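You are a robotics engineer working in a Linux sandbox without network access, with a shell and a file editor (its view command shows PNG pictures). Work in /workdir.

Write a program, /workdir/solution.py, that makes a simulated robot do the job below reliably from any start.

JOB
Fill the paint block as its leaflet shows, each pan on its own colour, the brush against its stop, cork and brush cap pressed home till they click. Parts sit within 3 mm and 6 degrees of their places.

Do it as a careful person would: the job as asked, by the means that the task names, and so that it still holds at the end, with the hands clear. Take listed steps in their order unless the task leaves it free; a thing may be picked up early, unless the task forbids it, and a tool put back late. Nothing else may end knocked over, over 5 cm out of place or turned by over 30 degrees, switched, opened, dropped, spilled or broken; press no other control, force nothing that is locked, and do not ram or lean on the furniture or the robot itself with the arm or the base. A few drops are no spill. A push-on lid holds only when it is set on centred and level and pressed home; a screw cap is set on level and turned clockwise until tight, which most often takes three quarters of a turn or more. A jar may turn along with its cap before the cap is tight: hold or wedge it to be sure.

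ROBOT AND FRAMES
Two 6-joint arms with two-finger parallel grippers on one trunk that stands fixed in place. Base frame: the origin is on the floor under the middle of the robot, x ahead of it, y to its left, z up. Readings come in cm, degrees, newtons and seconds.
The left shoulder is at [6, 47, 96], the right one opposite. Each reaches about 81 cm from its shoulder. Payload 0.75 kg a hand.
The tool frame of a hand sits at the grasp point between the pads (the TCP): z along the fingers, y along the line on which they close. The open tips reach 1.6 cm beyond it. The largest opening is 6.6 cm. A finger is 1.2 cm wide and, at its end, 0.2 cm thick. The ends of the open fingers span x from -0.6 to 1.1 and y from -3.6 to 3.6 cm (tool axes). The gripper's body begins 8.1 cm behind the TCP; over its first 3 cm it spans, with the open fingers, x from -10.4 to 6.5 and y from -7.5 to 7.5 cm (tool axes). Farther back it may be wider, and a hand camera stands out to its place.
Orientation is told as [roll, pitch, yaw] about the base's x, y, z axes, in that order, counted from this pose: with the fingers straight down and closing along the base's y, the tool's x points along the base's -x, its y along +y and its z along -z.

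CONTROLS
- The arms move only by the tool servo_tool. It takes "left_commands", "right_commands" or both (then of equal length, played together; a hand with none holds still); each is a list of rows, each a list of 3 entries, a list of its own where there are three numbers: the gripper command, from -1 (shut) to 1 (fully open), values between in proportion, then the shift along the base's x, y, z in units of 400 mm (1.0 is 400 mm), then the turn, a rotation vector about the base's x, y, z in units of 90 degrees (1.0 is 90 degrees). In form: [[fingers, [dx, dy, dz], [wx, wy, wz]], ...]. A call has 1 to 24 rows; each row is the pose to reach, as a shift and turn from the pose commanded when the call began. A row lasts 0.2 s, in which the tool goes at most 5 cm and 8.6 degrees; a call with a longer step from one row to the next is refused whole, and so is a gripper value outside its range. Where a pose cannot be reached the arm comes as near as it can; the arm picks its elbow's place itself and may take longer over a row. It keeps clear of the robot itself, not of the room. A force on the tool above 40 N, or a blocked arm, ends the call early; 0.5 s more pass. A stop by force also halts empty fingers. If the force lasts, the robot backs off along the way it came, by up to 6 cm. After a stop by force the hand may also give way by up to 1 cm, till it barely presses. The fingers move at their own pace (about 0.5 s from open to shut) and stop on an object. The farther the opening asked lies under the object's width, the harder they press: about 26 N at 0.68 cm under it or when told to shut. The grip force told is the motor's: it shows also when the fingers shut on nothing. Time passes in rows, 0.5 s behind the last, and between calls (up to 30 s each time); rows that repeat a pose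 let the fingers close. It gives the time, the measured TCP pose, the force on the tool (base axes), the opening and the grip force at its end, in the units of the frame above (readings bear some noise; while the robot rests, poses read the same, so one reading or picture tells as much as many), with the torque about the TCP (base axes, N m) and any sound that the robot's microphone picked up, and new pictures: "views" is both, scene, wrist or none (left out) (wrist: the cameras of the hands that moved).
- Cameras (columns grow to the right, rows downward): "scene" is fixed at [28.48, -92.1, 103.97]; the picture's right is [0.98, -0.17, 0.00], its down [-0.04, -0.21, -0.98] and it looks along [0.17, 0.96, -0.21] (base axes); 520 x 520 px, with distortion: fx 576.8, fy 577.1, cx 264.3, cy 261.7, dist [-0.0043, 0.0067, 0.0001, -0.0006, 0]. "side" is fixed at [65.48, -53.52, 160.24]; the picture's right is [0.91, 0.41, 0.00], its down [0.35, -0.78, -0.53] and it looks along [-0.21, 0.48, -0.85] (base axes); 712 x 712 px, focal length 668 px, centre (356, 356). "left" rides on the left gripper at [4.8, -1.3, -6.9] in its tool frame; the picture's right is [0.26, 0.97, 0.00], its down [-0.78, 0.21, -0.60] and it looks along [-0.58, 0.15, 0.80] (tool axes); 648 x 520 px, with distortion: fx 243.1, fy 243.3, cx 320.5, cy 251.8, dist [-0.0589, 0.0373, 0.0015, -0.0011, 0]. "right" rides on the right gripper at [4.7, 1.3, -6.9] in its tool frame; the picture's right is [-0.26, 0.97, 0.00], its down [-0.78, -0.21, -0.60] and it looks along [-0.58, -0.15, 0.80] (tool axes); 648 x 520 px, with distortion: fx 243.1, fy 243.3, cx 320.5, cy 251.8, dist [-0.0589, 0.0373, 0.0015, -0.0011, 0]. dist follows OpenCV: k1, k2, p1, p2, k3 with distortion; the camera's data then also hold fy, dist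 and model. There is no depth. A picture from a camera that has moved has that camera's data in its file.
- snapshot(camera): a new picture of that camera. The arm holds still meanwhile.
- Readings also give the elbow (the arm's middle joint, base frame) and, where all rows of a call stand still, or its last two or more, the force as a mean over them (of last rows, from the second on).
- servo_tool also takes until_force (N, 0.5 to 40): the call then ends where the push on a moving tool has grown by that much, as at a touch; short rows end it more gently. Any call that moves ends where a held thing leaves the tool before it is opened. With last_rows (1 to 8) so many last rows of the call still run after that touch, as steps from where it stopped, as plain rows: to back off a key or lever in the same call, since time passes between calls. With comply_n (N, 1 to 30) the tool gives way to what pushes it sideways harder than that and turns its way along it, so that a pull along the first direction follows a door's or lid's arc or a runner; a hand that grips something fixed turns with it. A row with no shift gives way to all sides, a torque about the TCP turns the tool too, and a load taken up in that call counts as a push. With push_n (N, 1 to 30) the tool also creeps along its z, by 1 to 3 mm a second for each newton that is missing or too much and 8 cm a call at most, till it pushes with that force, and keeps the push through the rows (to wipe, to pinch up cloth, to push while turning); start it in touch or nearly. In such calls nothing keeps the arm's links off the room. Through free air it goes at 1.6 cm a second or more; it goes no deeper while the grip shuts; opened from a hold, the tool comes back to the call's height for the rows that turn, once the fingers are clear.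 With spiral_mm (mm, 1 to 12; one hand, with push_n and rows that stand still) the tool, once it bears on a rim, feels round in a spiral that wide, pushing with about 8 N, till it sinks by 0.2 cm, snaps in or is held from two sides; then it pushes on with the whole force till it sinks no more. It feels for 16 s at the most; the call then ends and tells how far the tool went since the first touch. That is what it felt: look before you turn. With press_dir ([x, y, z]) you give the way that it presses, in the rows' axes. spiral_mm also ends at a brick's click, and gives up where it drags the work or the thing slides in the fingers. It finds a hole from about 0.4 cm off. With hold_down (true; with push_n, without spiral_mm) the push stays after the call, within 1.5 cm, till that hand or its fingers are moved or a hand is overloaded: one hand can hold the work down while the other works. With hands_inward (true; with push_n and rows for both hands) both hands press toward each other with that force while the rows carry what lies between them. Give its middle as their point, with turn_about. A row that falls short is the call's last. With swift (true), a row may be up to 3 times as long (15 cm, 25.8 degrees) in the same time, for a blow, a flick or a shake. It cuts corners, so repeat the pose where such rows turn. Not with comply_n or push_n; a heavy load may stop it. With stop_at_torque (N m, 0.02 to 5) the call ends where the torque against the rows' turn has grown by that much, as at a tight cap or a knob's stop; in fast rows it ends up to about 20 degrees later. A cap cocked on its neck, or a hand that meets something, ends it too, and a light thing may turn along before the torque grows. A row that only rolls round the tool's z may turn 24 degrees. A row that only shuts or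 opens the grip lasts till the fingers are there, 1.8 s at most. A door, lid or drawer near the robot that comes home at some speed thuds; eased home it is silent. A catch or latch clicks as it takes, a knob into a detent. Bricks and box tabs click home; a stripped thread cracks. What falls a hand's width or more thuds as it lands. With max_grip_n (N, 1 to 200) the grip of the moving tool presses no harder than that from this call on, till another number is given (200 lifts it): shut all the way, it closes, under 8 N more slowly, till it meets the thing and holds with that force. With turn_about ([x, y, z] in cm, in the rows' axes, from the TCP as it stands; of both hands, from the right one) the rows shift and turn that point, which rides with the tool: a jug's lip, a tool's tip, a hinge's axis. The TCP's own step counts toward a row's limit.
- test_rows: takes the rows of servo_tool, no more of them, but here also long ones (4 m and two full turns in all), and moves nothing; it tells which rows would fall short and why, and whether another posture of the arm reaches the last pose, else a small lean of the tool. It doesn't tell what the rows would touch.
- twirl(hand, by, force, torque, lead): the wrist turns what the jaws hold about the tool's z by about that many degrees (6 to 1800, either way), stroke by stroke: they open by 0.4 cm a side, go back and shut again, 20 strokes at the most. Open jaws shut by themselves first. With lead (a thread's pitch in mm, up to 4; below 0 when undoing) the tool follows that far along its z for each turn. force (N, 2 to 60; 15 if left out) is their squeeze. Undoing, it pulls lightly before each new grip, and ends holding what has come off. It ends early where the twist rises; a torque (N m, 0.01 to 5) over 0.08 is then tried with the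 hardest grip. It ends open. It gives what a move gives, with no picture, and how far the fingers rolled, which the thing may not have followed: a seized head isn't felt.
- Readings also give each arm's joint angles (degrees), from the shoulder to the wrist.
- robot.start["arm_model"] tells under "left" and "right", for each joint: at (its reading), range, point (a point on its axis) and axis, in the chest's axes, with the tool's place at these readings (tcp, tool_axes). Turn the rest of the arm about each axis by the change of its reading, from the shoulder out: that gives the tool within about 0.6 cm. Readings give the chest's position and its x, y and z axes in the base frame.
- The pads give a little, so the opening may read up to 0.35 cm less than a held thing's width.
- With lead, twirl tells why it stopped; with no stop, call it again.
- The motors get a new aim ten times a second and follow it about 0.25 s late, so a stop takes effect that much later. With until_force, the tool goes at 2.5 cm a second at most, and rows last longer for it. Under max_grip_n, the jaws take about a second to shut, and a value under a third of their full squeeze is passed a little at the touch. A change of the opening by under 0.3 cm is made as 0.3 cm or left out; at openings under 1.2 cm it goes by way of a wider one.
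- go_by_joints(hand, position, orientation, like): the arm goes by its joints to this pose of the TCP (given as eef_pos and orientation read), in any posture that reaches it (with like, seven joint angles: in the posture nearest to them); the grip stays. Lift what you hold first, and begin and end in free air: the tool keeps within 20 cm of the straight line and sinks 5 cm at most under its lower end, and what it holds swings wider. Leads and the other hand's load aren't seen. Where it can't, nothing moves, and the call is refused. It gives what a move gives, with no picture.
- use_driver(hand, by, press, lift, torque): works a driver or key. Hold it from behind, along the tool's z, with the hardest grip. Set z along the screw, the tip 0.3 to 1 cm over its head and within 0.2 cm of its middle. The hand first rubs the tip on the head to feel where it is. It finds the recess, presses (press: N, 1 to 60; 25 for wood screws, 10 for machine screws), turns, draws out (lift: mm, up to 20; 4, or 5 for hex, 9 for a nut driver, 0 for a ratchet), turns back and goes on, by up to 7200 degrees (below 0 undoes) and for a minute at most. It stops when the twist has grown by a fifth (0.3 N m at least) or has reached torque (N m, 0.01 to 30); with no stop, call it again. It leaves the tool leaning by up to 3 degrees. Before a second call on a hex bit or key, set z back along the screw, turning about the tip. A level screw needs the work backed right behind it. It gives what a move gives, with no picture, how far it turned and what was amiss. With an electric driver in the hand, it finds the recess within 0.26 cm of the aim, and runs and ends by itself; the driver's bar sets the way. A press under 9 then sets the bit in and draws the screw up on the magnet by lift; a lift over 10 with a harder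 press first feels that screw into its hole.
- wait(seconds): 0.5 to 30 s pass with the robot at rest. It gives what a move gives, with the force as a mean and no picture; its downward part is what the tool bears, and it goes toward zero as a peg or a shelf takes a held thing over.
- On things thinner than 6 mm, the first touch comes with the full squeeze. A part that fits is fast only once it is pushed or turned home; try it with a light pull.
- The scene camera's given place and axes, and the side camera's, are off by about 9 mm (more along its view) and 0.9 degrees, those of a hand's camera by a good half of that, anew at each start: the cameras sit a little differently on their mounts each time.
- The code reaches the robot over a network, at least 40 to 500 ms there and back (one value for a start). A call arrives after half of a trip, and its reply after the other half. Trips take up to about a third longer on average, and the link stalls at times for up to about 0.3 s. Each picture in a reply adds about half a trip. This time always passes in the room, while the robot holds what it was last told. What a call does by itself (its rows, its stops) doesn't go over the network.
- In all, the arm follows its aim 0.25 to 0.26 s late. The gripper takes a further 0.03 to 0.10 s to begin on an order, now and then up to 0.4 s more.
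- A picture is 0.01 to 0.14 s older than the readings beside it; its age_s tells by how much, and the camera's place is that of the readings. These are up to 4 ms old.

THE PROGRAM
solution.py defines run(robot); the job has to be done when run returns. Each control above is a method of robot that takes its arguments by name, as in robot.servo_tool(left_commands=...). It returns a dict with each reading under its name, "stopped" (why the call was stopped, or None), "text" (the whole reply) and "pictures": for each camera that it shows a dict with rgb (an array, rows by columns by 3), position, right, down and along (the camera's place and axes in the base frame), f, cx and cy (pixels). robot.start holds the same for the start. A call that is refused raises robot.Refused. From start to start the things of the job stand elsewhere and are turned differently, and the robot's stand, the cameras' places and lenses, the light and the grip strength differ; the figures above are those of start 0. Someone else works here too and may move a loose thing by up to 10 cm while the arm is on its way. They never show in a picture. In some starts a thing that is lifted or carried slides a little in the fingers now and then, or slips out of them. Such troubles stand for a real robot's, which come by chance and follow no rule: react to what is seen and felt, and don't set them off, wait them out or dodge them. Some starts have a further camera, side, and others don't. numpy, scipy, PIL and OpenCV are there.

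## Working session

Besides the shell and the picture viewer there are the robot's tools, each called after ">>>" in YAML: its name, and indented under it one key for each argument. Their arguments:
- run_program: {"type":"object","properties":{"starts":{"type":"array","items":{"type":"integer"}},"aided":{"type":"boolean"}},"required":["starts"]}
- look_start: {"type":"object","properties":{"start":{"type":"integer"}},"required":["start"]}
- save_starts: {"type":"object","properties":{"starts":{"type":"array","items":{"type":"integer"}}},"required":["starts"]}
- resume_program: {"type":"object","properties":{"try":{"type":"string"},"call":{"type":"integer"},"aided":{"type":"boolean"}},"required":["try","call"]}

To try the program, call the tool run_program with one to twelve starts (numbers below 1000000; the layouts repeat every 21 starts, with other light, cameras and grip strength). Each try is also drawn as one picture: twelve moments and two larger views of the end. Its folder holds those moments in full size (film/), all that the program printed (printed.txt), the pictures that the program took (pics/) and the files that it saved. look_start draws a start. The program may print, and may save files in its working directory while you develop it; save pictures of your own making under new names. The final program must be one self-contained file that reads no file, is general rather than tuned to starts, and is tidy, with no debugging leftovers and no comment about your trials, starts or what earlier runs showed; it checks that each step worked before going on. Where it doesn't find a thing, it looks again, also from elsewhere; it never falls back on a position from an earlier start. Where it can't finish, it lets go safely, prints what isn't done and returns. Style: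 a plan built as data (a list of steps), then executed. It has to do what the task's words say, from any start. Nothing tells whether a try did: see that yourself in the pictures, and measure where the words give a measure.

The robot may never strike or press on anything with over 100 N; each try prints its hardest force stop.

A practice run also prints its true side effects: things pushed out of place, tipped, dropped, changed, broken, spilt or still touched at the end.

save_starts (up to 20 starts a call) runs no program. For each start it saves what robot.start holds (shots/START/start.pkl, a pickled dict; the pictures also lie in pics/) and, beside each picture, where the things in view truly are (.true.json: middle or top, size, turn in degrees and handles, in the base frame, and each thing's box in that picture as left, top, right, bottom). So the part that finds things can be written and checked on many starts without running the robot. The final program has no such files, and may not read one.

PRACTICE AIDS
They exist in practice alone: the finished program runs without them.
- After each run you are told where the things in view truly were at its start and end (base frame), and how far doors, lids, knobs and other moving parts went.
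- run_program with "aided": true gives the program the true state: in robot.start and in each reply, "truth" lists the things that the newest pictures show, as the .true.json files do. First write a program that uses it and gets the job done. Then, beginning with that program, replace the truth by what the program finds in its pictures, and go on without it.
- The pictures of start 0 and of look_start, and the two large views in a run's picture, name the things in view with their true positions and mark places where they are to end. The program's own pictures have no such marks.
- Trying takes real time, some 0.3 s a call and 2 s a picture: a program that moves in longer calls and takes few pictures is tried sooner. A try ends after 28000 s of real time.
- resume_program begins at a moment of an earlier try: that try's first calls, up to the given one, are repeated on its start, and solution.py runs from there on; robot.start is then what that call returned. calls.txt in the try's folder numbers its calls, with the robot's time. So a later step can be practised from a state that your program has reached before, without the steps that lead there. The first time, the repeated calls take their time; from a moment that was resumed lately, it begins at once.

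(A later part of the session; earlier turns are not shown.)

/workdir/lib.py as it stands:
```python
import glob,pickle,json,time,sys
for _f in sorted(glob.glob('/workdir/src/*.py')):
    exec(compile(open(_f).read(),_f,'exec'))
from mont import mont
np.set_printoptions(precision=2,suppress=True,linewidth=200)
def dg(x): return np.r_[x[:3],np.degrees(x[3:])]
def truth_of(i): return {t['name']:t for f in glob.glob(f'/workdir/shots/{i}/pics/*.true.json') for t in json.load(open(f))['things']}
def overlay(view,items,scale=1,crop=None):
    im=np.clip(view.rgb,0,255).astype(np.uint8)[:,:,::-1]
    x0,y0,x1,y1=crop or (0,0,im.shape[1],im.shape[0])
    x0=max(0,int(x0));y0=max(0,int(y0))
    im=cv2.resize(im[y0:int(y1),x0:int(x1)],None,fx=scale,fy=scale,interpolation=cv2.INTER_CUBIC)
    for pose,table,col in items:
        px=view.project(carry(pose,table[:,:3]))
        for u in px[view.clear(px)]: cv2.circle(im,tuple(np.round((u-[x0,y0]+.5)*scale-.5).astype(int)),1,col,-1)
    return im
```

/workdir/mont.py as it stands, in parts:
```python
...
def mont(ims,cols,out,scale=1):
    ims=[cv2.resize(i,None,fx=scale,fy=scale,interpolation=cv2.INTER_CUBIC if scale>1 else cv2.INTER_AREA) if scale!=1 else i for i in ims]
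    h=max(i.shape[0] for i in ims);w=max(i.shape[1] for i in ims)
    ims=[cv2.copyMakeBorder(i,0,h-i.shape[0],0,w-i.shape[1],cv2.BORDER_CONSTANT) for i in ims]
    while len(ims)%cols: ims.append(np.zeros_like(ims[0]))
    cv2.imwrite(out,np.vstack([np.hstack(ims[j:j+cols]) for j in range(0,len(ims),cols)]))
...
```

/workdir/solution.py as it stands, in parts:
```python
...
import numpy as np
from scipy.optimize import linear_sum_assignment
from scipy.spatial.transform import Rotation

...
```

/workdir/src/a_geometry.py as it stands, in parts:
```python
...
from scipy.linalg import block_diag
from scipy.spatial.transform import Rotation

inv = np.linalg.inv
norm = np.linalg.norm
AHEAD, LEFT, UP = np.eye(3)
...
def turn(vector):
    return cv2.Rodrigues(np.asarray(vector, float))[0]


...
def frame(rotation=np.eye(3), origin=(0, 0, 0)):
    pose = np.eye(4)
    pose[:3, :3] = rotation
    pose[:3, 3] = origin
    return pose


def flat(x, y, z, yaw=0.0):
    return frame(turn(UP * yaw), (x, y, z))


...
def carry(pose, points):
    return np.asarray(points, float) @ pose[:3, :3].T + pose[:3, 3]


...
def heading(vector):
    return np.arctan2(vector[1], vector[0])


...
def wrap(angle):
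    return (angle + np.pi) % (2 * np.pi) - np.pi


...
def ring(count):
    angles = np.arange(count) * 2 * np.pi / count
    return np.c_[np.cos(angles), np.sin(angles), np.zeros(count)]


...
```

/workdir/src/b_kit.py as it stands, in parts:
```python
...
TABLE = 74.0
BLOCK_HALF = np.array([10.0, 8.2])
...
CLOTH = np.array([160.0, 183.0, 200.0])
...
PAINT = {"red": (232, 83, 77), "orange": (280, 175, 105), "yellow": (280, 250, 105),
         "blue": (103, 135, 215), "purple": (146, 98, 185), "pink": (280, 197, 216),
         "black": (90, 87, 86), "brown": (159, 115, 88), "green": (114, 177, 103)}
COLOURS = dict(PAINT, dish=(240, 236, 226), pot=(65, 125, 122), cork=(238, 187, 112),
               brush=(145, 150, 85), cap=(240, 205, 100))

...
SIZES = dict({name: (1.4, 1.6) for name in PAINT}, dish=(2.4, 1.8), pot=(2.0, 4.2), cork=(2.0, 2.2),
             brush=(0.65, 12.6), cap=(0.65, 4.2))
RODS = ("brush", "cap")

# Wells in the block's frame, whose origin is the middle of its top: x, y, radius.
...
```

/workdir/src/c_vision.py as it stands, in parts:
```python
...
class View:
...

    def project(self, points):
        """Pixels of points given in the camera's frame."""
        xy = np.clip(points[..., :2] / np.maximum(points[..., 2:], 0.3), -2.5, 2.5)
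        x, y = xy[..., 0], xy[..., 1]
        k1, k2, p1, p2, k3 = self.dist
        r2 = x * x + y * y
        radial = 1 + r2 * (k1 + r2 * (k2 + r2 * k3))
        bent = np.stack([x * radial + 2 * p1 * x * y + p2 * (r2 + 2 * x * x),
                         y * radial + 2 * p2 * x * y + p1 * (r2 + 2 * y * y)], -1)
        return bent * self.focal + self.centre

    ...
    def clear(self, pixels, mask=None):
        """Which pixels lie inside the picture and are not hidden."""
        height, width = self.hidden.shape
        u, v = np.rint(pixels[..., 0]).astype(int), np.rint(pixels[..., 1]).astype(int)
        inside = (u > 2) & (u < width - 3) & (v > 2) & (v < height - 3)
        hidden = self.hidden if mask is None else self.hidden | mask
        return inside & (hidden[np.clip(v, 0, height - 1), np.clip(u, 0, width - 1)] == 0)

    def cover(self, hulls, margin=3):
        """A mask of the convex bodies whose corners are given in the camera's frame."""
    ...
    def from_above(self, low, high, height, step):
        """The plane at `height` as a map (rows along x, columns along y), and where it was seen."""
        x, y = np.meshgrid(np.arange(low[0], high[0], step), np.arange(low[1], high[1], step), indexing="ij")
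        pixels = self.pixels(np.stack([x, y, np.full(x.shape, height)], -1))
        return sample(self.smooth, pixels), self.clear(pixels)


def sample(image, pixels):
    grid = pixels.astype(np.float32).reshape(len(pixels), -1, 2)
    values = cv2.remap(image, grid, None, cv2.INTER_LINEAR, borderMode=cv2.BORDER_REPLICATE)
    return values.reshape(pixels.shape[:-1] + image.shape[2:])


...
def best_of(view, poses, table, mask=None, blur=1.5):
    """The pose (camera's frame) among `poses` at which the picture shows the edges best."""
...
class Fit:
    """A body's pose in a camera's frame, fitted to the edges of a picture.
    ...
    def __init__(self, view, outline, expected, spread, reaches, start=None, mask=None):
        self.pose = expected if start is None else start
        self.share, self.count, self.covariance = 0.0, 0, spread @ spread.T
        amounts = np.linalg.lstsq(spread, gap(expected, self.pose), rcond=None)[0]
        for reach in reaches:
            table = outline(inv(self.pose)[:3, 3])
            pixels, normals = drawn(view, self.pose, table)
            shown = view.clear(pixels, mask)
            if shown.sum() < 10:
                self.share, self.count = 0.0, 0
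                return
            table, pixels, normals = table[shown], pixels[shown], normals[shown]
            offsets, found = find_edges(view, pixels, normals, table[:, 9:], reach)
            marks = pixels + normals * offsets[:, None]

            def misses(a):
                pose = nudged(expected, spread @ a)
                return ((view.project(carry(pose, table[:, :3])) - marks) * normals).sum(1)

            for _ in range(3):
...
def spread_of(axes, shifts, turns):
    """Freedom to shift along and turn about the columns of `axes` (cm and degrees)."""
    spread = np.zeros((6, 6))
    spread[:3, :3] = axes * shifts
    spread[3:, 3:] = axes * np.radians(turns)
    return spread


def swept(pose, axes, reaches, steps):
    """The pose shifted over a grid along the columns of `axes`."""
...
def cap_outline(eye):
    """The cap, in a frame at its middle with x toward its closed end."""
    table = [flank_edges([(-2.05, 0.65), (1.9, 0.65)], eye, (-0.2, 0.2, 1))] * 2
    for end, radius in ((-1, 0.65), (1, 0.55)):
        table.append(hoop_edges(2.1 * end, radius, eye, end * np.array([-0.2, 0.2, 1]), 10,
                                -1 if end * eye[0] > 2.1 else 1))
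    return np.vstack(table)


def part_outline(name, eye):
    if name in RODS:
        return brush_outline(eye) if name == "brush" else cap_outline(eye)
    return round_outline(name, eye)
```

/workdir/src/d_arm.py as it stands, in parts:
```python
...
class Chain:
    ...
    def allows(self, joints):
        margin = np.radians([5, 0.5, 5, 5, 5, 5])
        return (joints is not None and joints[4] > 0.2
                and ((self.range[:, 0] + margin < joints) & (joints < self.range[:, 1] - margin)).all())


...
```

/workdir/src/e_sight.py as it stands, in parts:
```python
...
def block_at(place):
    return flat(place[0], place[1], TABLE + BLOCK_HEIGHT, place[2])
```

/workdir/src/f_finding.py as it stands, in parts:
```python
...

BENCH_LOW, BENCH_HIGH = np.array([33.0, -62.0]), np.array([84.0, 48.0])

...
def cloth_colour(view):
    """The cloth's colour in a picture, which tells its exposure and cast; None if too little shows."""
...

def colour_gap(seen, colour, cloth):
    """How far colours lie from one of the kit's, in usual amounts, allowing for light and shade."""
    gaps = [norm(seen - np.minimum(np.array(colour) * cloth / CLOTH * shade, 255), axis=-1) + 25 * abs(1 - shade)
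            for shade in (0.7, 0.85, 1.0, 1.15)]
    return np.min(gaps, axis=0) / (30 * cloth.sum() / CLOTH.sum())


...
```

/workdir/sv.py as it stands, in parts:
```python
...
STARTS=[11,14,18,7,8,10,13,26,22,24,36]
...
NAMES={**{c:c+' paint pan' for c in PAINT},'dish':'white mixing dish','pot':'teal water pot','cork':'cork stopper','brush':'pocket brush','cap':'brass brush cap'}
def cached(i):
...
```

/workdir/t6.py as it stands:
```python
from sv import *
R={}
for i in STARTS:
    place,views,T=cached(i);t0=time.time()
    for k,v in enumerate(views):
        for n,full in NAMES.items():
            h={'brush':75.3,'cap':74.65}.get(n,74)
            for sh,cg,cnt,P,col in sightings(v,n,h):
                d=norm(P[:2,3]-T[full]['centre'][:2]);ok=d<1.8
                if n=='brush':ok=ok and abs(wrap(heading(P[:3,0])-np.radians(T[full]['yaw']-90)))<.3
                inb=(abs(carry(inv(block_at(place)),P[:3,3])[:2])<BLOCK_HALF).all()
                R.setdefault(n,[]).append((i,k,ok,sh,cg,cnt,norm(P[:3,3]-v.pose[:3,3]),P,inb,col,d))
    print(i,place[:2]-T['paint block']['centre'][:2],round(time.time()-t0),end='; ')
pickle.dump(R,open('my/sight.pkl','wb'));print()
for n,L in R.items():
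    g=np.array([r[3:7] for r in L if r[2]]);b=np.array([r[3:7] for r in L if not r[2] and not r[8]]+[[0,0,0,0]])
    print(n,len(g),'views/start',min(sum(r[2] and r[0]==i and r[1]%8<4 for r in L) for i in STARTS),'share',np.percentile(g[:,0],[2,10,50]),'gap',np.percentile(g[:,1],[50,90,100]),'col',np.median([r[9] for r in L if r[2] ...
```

View /workdir/my/g1.png

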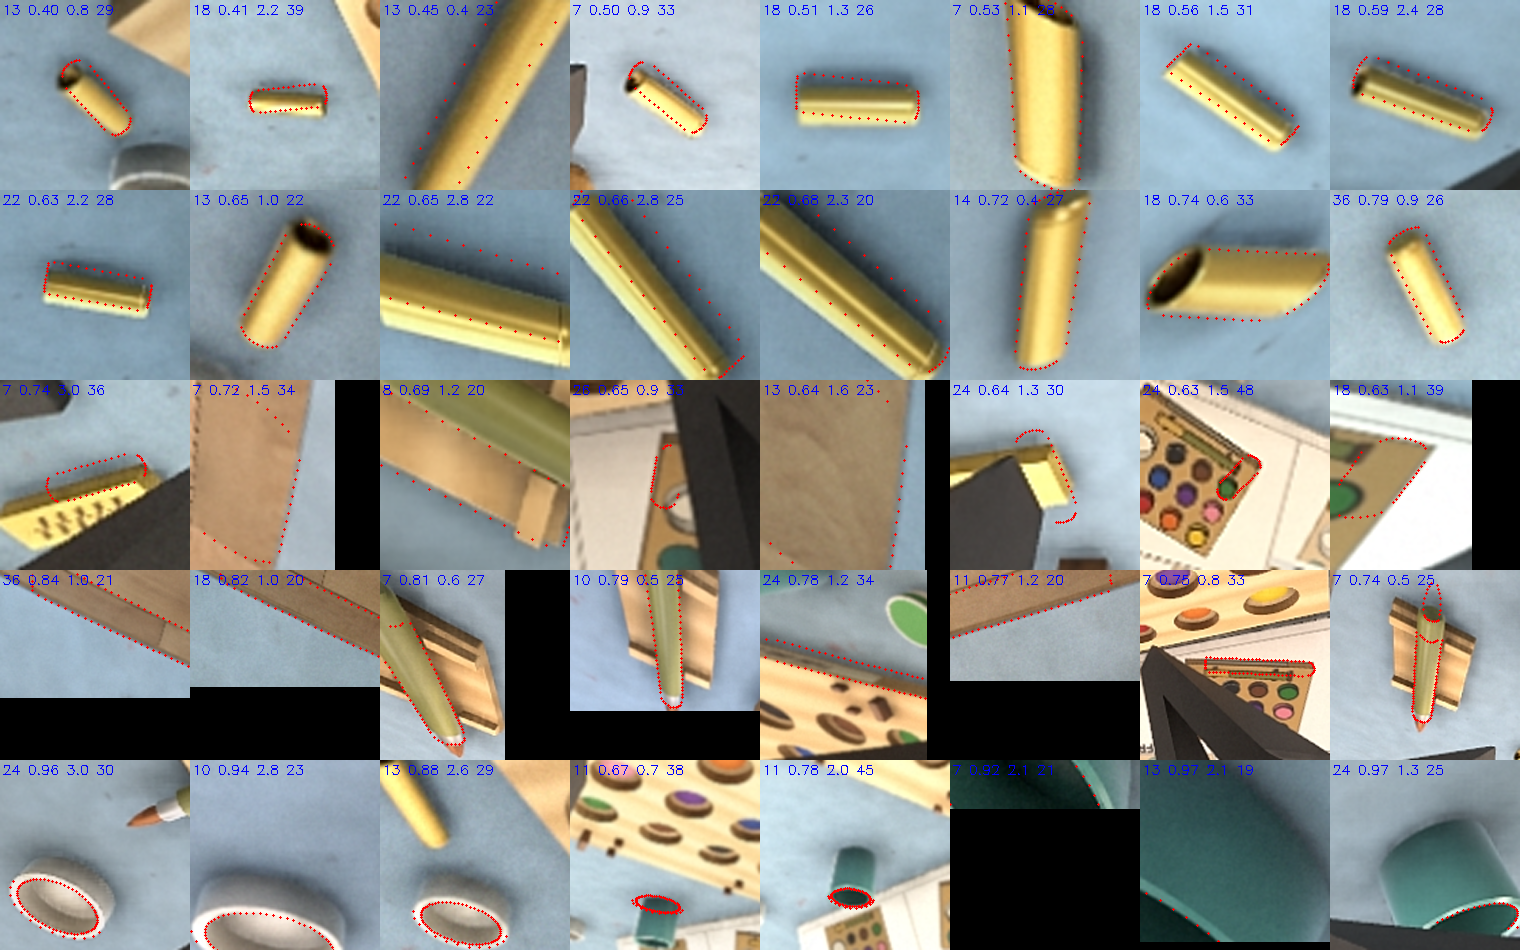

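```bash
cd /workdir && python - <<'E'
s=open('src/f_finding.py').read()
s=s[:s.index("def colour_gap")]+'''def colour_gap(seen, name, cloth):
    """How far colours lie from one of the kit's, in usual amounts, allowing for light and shade."""
    shades = np.geomspace(DARKEST.get(name, 0.75), 1.25, 8)[:, None]
    expected = np.log(np.minimum(shades * COLOURS[name] * cloth / CLOTH, 255) + 20).astype(np.float32)
    seen = np.log(np.asarray(seen, np.float32) + 20)
    squares = (seen ** 2).sum(-1)[..., None] - 2 * seen @ expected.T + (expected ** 2).sum(1)
    return np.sqrt(np.maximum(squares.min(-1), 0)) / 0.12


def spot_part(view, name, cloth, height, count=3):
    """Poses on the table at which a patch has the part's colour and shape, the best first."""
    step, (radius, length) = 0.25, SIZES[name]
    low = np.maximum(BENCH_LOW, view.pose[:2, 3] - 30)
    high = np.minimum(BENCH_HIGH, view.pose[:2, 3] + 34)
    picture, seen = view.from_above(low, high, height + (0 if name in RODS else length), step)
    like = (np.exp(-colour_gap(picture, name, cloth) ** 2 / 2) * seen).astype(np.float32)
    cells = np.stack(np.meshgrid(*[np.arange(-26, 27) * step] * 2, indexing="ij"), -1)
    yaws = np.radians(np.arange(0, 180, 10)) if name in RODS else [0.0]
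    merits = []
    for yaw in yaws:
        if name in RODS:
            beyond = (abs(cells @ turn(UP * yaw)[:2, :2]) - (min(length / 2, 4.5), radius)).max(-1)
        else:
            beyond = norm(cells, axis=-1) - radius + 0.15
        inside, around = beyond < 0, (beyond > 0.5) & (beyond < 1.3)
        merits.append(cv2.filter2D(like, -1, inside / inside.sum() - around / around.sum(),
                                   borderType=cv2.BORDER_CONSTANT))
    merits, poses = np.array(merits), []
    for _ in range(count):
        k, i, j = np.unravel_index(merits.argmax(), merits.shape)
        if merits[k, i, j] > 0.15:
            pose = flat(low[0] + step * i, low[1] + step * j, height, yaws[k])
            poses += [pose @ flat(0, 0, 0, end) @ flat(1.8, 0, 0) for end in (0, np.pi)] if name == "brush" else [pose]
        merits[:, max(i - 12, 0):i + 13, max(j - 12, 0):j + 13] = 0
    return poses


def fit_part(view, name, pose, shifts, turns, sweep, axes=None, outline=None):
    """A part fitted near `pose`. It may shift and turn along and about `axes` (its own if left out)."""
    outline = outline or (lambda eye: part_outline(name, eye))
    view = view.tints() if name == "cap" else view
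    expected = inv(view.pose) @ pose
    axes = expected[:3, :3] if axes is None else view.pose[:3, :3].T @ axes
    yaws = np.radians([-6, -3, 0, 3, 6]) if name in RODS and turns[2] > 3 else [0]
    steps = np.maximum(np.array(sweep) / 9, 0.1)
    poses = np.vstack([swept(expected @ flat(0, 0, 0, yaw), axes, sweep, steps) for yaw in yaws])
    start = best_of(view, poses, outline(inv(expected)[:3, 3]))
    fit = Fit(view, outline, expected, spread_of(axes, shifts, turns), [4, 3, 2, 2], start)
    fit.world = view.pose @ fit.pose
    return fit


def strip(start, end):
    """Points along a rod."""
    return np.array([[x, y, 0] for x in np.linspace(start, end, 8) for y in (-0.15, 0, 0.15)])


def patches(name):
    """Points of a part that show one colour, by the colour's name."""
    radius, height = SIZES[name]
    if name == "brush":
        return {"brush": strip(-5.3, 2.3), "ferrule": strip(3.2, 3.8), "bristles": strip(4.6, 5.3)}
    if name == "cap":
        return {"cap": strip(-1.5, 1.5)}
    radii = [radius - 0.15] * 2 if name == "dish" else [0.35 * radius, 0.65 * radius]
    return {name: np.vstack([ring(12) * r for r in radii]) + height * UP}


def colour_at(view, points):
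    pixels = view.pixels(points)
    shown = view.clear(pixels)
    return np.median(sample(view.rgb, pixels)[shown], axis=0) if shown.mean() > 0.3 else None


def colour_miss(view, name, pose, cloth):
    """The worst colour gap among a part's patches; a hidden patch counts as a poor match."""
    colours = {patch: colour_at(view, carry(pose, points)) for patch, points in patches(name).items()}
    return max(2.5 if colour is None else float(colour_gap(colour, patch, cloth)) for patch, colour in colours.items())


def sightings(view, name, height):
    """Each place in a picture that may be this part lying on the table, as (merit, pose)."""
    cloth, found = cloth_colour(view), []
    for pose in [] if cloth is None else spot_part(view, name, cloth, height):
        sweep = {"pot": 2.0, "dish": 1.2, "brush": 1.2}.get(name, 0.7)
        fit = fit_part(view, name, pose, [1, 1, 0.2], [0.01, 1, 6] if name in RODS else [1, 1, 0.01],
                       [sweep, sweep, 0])
        if fit.count >= 25:
            cols = {p: colour_at(view, carry(fit.world, pts)) for p, pts in patches(name).items()}
            found.append((fit.share, colour_miss(view, name, fit.world, cloth), fit.count, fit.world, np.concatenate([np.full(3,np.nan) if c is None else c * CLOTH / cloth for c in cols.values()])))
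    return found
'''
s=s.replace("np.array([33.0, -62.0])","np.array([34.0, -62.0])")
open('src/f_finding.py','w').write(s)
s=open('src/b_kit.py').read()
s=s.replace('''pot=(65, 125, 122), cork=(238, 187, 112),
               brush=(145, 150, 85), cap=(240, 205, 100))''','''pot=(65, 125, 116), cork=(238, 187, 112),
               brush=(146, 146, 90), ferrule=(225, 222, 220), bristles=(180, 110, 72), cap=(245, 210, 105))
DARKEST = {"dish": 0.6, "pot": 0.25, "brush": 0.6, "ferrule": 0.55, "bristles": 0.55, "cap": 0.4}''')
open('src/b_kit.py','w').write(s)
s=open('src/c_vision.py').read()
s=s.replace('''    def project(self, points):''','''    def tints(self):
        """The same view with light and shade taken out."""
        view = copy.copy(self)
        view.rgb, view.smooth = [600 * (image + 5) / (image + 5).sum(-1, keepdims=True)
                                 for image in (self.rgb, self.smooth)]
        return view

    def project(self, points):''')
s=s.replace("(-0.2, 0.2, 1))] * 2","(-0.5, -0.3, 1))] * 2").replace("np.array([-0.2, 0.2, 1])","np.array([-0.5, -0.3, 1])")
open('src/c_vision.py','w').write(s)
s=open('src/a_geometry.py').read()
open('src/a_geometry.py','w').write("import copy\n\n"+s)
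s=open('t6.py').read()
s=s.replace("np.median([r[9]","np.nanmedian([r[9]").replace("b[np.argsort(-b[:,0])[:4]]","b[np.argsort(-b[:,0]*np.exp(-b[:,1]**2/4))[:4]]").replace("np.array([r[3:7] for r in L if not r[2] and not r[8]]","np.array([r[3:7] for r in L if not r[2] and not r[8]]")
open('t6.py','w').write(s)
E
python t6.py
```

```text
11 [-0.41 -0.08] 20; 14 [-0.08  0.43] 20; 18 [ 0.55 -0.4 ] 20; 7 [0.   0.12] 20; 8 [-0.21 -0.5 ] 19; 10 [0.41 0.61] 19; 13 [-0.35  0.01] 19; 26 [-0.34 -0.33] 19; 22 [0.23 0.06] 20; 24 [-0.38 -0.05] 19; 36 [-0.61 -0.14] 19; 
red 57 views/start 2 share [0.79 0.83 0.98] gap [0.45 0.82 1.1 ] col [221.  78.  73.] | bad 2 [(0.28, 1.96), (0.0, 0.0)]
orange 39 views/start 1 share [0.5  0.54 0.77] gap [0.58 1.01 1.29] col [251. 172. 110.] | bad 69 [(1.0, 0.37), (0.99, 0.6), (0.97, 0.66), (0.98, 0.8)]
yellow 67 views/start 2 share [0.53 0.55 0.81] gap [0.49 1.21 2.5 ] col [251. 238. 108.] | bad 19 [(0.86, 1.78), (0.46, 0.92), (0.39, 0.77), (0.31, 0.49)]
purple 29 views/start 2 share [0.51 0.73 0.94] gap [0.34 0.46 0.65] col [140.  94. 178.] | bad 1 [(0, 0)]
pink 104 views/start 4 share [0.54 0.55 0.59] gap [0.25 0.45 0.75] col [256. 192. 209.] | bad 30 [(0.36, 0.9), (0.33, 0.9), (0.32, 0.97), (0.33, 1.06)]
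black 38 views/start 2 share [0.54 0.69 0.86] gap [0.16 0.4  1.09] col [91. 88. 87.] | bad 108 [(0.48, 0.26), (0.46, 0.39), (0.43, 0.48), (0.41, 0.58)]
brown 43 views/start 2 share [0.63 0.74 0.93] gap [0.37 0.63 0.9 ] col [154. 111.  85.] | bad 84 [(0.94, 1.1), (0.51, 0.36), (0.66, 1.08), (0.6, 0.93)]
cork 49 views/start 1 share [0.72 0.81 0.89] gap [0.32 0.46 0.61] col [234. 183. 109.] | bad 112 [(0.69, 0.56), (0.68, 0.66), (0.61, 0.51), (0.63, 0.63)]
brush 58 views/start 1 share [0.39 0.58 0.77] gap [1.78 2.56 6.91] col [144. 142.  91. 179. 176. 158. 164. 109.  79.] | bad 827 [(0.51, 1.64), (0.67, 2.22), (0.58, 2.07), (0.49, 1.96)]
cap 41 views/start 1 share [0.8  0.88 0.96] gap [1.05 1.66 2.26] col [230. 203. 119.] | bad 247 [(0.86, 0.62), (0.76, 0.11), (0.76, 0.37), (0.78, 0.52)]
blue 75 views/start 2 share [0.59 0.65 0.82] gap [0.45 0.93 2.5 ] col [101. 131. 205.] | bad 1 [(0, 0)]
green 86 views/start 2 share [0.61 0.69 0.94] gap [0.34 0.7  2.5 ] col [109. 170. 100.] | bad 1 [(0, 0)]
pot 78 views/start 1 share [0.73 0.79 0.9 ] gap [0.83 1.14 2.5 ] col [26. 55. 51.] | bad 43 [(0.68, 1.24), (0.51, 1.14), (0.42, 0.83), (0.51, 1.23)]
dish 47 views/start 1 share [0.59 0.78 0.97] gap [0.35 0.64 0.75] col [252. 254. 247.] | bad 40 [(0.39, 0.7), (0.41, 0.87), (0.32, 0.34), (0.34, 0.68)]
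```

```bash
cd /workdir && python - <<'E'
s=open('src/f_finding.py').read()
s=s[:s.index("def colour_miss")]+'''def colour_merit(view, name, pose):
    """How well the picture shows the part's colours at this pose, from 0 to 1."""
    gaps = []
    for patch, points in patches(name).items():
        colour = colour_at(view, carry(pose, points))
        gaps.append(2.0 if colour is None else colour_gap(colour, patch, view.cloth) * LENIENCE.get(patch, 1.0))
    return float(np.exp(-np.sum(np.square(gaps)) / 5))


def fit_lying(view, name, pose, sweep):
    """A part fitted as it stands or lies, with a merit from 0 to 1."""
    fit = fit_part(view, name, pose, [1, 1, 0.2], [0.01, 1, 6] if name in RODS else [1, 1, 0.01], [sweep, sweep, 0])
    fit.merit = fit.share * min(1.0, fit.shown / 0.85) * colour_merit(view, name, fit.world)
    return fit


def shows(view, name, pose):
    """Whether a picture should show a part at this pose, whole and near enough."""
    points = carry(pose, np.vstack(list(patches(name).values())))
    return view.clear(view.pixels(points)).all() and norm(pose[:3, 3] - view.pose[:3, 3]) < 40


def find_parts(views, names, vacant):
    """Poses of the named parts that these pictures show, at places which `vacant` allows."""
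    sites, poses, merits = [], {}, {}
    for name in names:
        height, sweep = TABLE + LYING.get(name, 0.0), {"pot": 2.0, "dish": 1.2, "brush": 1.2}.get(name, 0.7)
        fits = [fit_lying(view, name, pose, sweep) for view in views
                for pose in spot_part(view, name, height) if vacant(pose[:3, 3])]
        for fit in sorted(fits, key=lambda fit: -fit.merit)[:10]:
            site = next((k for k, point in enumerate(sites) if norm(point - fit.world[:2, 3]) < 2), len(sites))
            if fit.merit < 0.25 or (name, site) in poses or not vacant(fit.world[:3, 3]):
                continue
            sites[site:site + 1] = [fit.world[:2, 3]]
            others = [fit_lying(view, name, fit.world, 1.0).merit for view in views if shows(view, name, fit.world)]
            best = sorted(others + [fit.merit], reverse=True)[:4]
            poses[name, site], merits[name, site] = fit.world, np.sum(best) / (len(best) + 0.5)
    table = np.array([[merits.get((name, site), 0.0) for site in range(len(sites) + 1)] for name in names])
    find_parts.table=(table,poses)
    return {names[i]: poses[names[i], site] for i, site in zip(*linear_sum_assignment(-table)) if table[i, site] > 0.25}
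'''
s=s.replace("def spot_part(view, name, cloth, height, count=3):","def spot_part(view, name, height, count=3):").replace("colour_gap(picture, name, cloth)","colour_gap(picture, name, view.cloth)")
s=s.replace("np.geomspace(DARKEST.get(name, 0.75), 1.25, 8)","np.geomspace(DARKEST.get(name, 0.8), 1.15, 8)")
open('src/f_finding.py','w').write(s)
s=open('src/b_kit.py').read()
s=s.replace('''"cap": 0.4}''','''"cap": 0.4}
LENIENCE = {"ferrule": 0.5, "bristles": 0.7, "cap": 0.6}''').replace('''RODS = ("brush", "cap")''','''RODS = ("brush", "cap")
LYING = {"brush": 1.3, "cap": 0.65}                     # their axes' heights: on the rest, on the table''')
open('src/b_kit.py','w').write(s)
s=open('src/c_vision.py').read()
s=s.replace("self.share, self.count, self.covariance = 0.0, 0, spread @ spread.T","self.share, self.count, self.shown, self.covariance = 0.0, 0, 0.0, spread @ spread.T")
s=s.replace("            table, pixels, normals = table[shown]","            self.shown = shown.mean()\n            table, pixels, normals = table[shown]")
open('src/c_vision.py','w').write(s)
s=open('src/a_geometry.py').read()
open('src/a_geometry.py','w').write(s.replace("from scipy.spatial","from scipy.optimize import linear_sum_assignment\nfrom scipy.spatial"))
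E
cat > t8.py <<'E'
from sv import *
for i in STARTS:
    place,views,T=cached(i);t0=time.time();B=block_at(place)
    for v in views:v.cloth=cloth_colour(v)
    vs=[v for v in views if v.cloth is not None and (v.tag=='survey' or len(sys.argv)>1)]
    names=list(SIZES);F=find_parts(vs,names,lambda p:p[0]>35 and (abs(carry(inv(B),p)[:2])>BLOCK_HALF).any());tab,poses=find_parts.table;out=[]
    for k,n in enumerate(names):
        c=T[NAMES[n]]['centre'][:2];good=[tab[k,s] for (m,s),P in poses.items() if m==n and norm(P[:2,3]-c)<2];bad=[tab[k,s] for (m,s),P in poses.items() if m==n and norm(P[:2,3]-c)>=2]
        ok=n in F and norm(F[n][:2,3]-c)<2 and (n!='brush' or abs(wrap(heading(F[n][:3,0])-np.radians(T[NAMES[n]]['yaw']-90)))<.3)
        out.append(f"{'' if ok else '!!'}{n[:3]} {max(good+[0])*100:.0f}/{max(bad+[0])*100:.0f}")
    print(i,len(vs),round(time.time()-t0),' '.join(out))
E
python t8.py
```

```text
11 8 9 red 80/0 ora 58/43 yel 50/0 blu 73/0 pur 76/0 pin 54/0 bla 72/24 bro 82/23 gre 69/0 dis 70/19 pot 65/21 cor 73/31 bru 41/0 cap 69/47
14 8 10 red 76/0 ora 46/25 yel 64/24 blu 66/0 pur 59/0 pin 48/0 bla 62/26 bro 67/27 gre 80/0 dis 78/0 pot 62/23 cor 83/29 bru 63/0 cap 80/40
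18 8 8 red 79/0 ora 74/45 yel 79/21 blu 82/0 pur 82/0 pin 52/0 bla 84/24 bro 82/32 gre 81/0 dis 81/0 pot 52/0 cor 79/41 bru 63/0 cap 77/48
7 8 8 red 82/0 ora 77/66 yel 80/25 blu 77/0 pur 83/0 pin 78/0 bla 87/27 bro 85/29 gre 87/0 dis 83/19 pot 75/0 cor 80/28 bru 59/0 cap 75/56
8 8 9 red 84/0 ora 60/24 yel 60/0 blu 76/0 pur 80/0 pin 62/0 bla 78/22 bro 80/32 gre 84/0 dis 84/19 pot 70/0 cor 78/33 bru 65/0 cap 79/46
10 8 9 red 78/0 ora 70/0 yel 66/37 blu 79/0 pur 74/0 pin 60/0 bla 74/0 bro 80/32 gre 81/0 dis 76/0 pot 71/28 cor 78/33 bru 47/0 cap 67/55
13 8 9 red 80/0 ora 64/34 yel 80/0 blu 78/0 pur 82/0 pin 59/0 bla 76/28 bro 78/28 gre 78/0 dis 74/22 pot 61/0 cor 73/34 bru 47/0 cap 75/47
26 8 8 red 85/0 ora 55/31 yel 75/0 blu 81/0 pur 83/0 pin 78/0 bla 77/24 bro 84/32 gre 80/0 dis 77/0 pot 72/19 cor 45/29 bru 64/0 cap 63/44
22 8 8 red 67/0 ora 83/36 yel 81/0 blu 70/0 pur 83/0 pin 81/0 bla 82/27 bro 84/28 gre 75/0 dis 76/26 pot 68/18 cor 74/31 bru 47/0 cap 79/57
24 8 9 red 76/0 ora 35/40 yel 48/0 blu 54/0 pur 75/0 pin 48/0 bla 68/29 bro 67/36 gre 74/0 dis 74/0 pot 69/0 cor 73/26 bru 66/0 cap 54/43
36 8 9 red 72/0 ora 67/0 yel 78/0 blu 79/0 pur 84/0 pin 58/15 bla 68/25 bro 77/24 gre 85/0 dis 85/19 pot 69/20 cor 69/32 bru 51/0 cap 75/39
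```

```bash
cd /workdir && python - <<'E'
s=open('src/f_finding.py').read()
s=s.replace('''def fit_lying(view, name, pose, sweep):''','''def body_points(name, margin=0.0):
    """Points that span a part, in its own frame."""
    radius, length = SIZES[name]
    if name in RODS:
        hoop = (radius + margin) * ring(8)[:, [2, 0, 1]]
        return np.vstack([hoop + x * AHEAD for x in np.linspace(-length / 2 - margin, length / 2 + margin, int(length))])
    return np.vstack([(radius + margin) * ring(12) + z * UP for z in (0, length + margin)])


def bare_around(view, name, pose):
    """The share of bare cloth in a band round a part's image."""
    inner, outer = [view.cover([carry(inv(view.pose) @ pose, body_points(name, margin))], 0) for margin in (0.3, 0.9)]
    band = (outer > inner) & (view.hidden == 0)
    return view.bare[band].mean() if band.any() else 0.0


def fit_lying(view, name, pose, sweep):''')
s=s.replace('''    fit.merit = fit.share * min(1.0, fit.shown / 0.85) * colour_merit(view, name, fit.world)
''','''    fit.merit = fit.share * min(1.0, fit.shown / 0.85) * colour_merit(view, name, fit.world)
    if fit.merit > 0.1:
        fit.merit *= min(1.0, 0.2 + bare_around(view, name, fit.world) / (0.3 if name == "brush" else 0.85))
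''')
s=s.replace('''def spot_part(''','''def read_colours(view):
    """Gives a picture its cloth's colour and a mask of the bare cloth; tells whether it shows enough of that."""
    view.cloth = cloth_colour(view)
    if view.cloth is not None:
        view.bare = (colour_gap(view.smooth, "cloth", view.cloth) < 0.75).astype(np.uint8)
    return view.cloth is not None


def spot_part(''')
open('src/f_finding.py','w').write(s)
s=open('src/b_kit.py').read()
s=s.replace('COLOURS = dict(PAINT, ','COLOURS = dict(PAINT, cloth=CLOTH, ').replace('DARKEST = {','DARKEST = {"cloth": 0.5, ')
open('src/b_kit.py','w').write(s)
s=open('t8.py').read()
s=s.replace("for v in views:v.cloth=cloth_colour(v)","for v in views:read_colours(v)")
open('t8.py','w').write(s)
E
python t8.py; cat > t9.py <<'E'
from sv import *
ims=[]
for i in STARTS[:9]:
    place,views,T=cached(i);vs=[v for v in views if read_colours(v)]
    x,y=np.meshgrid(np.arange(BENCH_LOW[0],BENCH_HIGH[0],.5),np.arange(BENCH_LOW[1],BENCH_HIGH[1],.5),indexing='ij');P=np.stack([x,y,x*0+74],-1)
    bare=x*0;seen=x*0;white=x*0
    for v in vs:
        px=v.pixels(P);ok=v.clear(px)&(norm(P-v.pose[:3,3],axis=-1)<48);seen+=ok;bare+=ok*(sample(v.bare.astype(np.float32),px)>.9)
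        white+=ok*(colour_gap(sample(v.smooth,px),'dish',v.cloth)<1.2)
    im=np.zeros(x.shape+(3,),np.uint8);im[...,2]=(white/np.maximum(seen,1)*255);im[bare>0]=(160,100,0);im[(bare>=2)]=(255,200,100);im[seen==0]=(0,90,0)
    ims.append(cv2.resize(im[::-1,::-1],None,fx=2.3,fy=2.3,interpolation=cv2.INTER_NEAREST))
mont(ims,3,'my/g1.png')
E
python t9.py
```

```text
11 8 9 red 80/0 ora 55/43 yel 50/0 blu 73/0 pur 73/0 pin 54/0 bla 72/24 bro 82/0 gre 69/0 dis 70/0 pot 58/21 cor 73/24 bru 41/0 cap 69/28
14 8 9 red 76/0 ora 45/25 yel 64/24 blu 66/0 pur 59/0 pin 45/0 bla 62/26 bro 67/27 gre 80/0 dis 78/0 pot 62/23 cor 83/29 bru 63/0 cap 80/38
18 8 8 red 79/0 ora 74/45 yel 79/21 blu 82/0 pur 82/0 pin 52/0 bla 84/24 bro 82/0 gre 81/0 dis 81/0 pot 49/0 cor 79/41 bru 63/0 cap 77/30
7 8 9 red 82/0 ora 77/66 yel 80/25 blu 77/0 pur 83/0 pin 78/0 bla 87/23 bro 85/29 gre 87/0 dis 83/0 pot 75/0 cor 80/28 bru 59/0 cap 75/39
8 8 10 red 84/0 ora 60/24 yel 60/0 blu 76/0 pur 80/0 pin 62/0 bla 78/22 bro 80/32 gre 84/0 dis 84/0 pot 70/0 cor 78/29 bru 65/0 cap 79/46
10 8 10 red 78/0 ora 70/0 yel 66/37 blu 79/0 pur 74/0 pin 60/0 bla 74/0 bro 80/32 gre 81/0 dis 76/0 pot 71/28 cor 78/33 bru 47/0 cap 67/28
13 8 9 red 80/0 ora 64/34 yel 80/0 blu 78/0 pur 82/0 pin 59/0 bla 76/28 bro 78/0 gre 78/0 dis 74/21 pot 61/0 cor 73/33 bru 47/0 cap 75/33
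26 8 8 red 85/0 ora 55/31 yel 75/0 blu 81/0 pur 83/0 pin 78/0 bla 77/24 bro 84/12 gre 80/0 dis 77/0 pot 72/19 cor 45/29 bru 64/0 cap 63/28
22 8 8 red 67/0 ora 83/36 yel 81/0 blu 70/0 pur 83/0 pin 81/0 bla 82/27 bro 84/0 gre 75/0 dis 76/0 pot 68/18 cor 74/28 bru 47/0 cap 79/39
24 8 9 red 76/0 ora 35/40 yel 48/0 blu 54/0 pur 75/0 pin 47/0 bla 68/29 bro 67/0 gre 74/0 dis 74/0 pot 69/0 cor 73/26 bru 66/0 cap 54/34
36 8 9 red 72/0 ora 67/0 yel 78/0 blu 79/0 pur 84/0 pin 57/0 bla 68/23 bro 77/0 gre 85/0 dis 85/0 pot 69/20 cor 69/23 bru 51/0 cap 75/26
```

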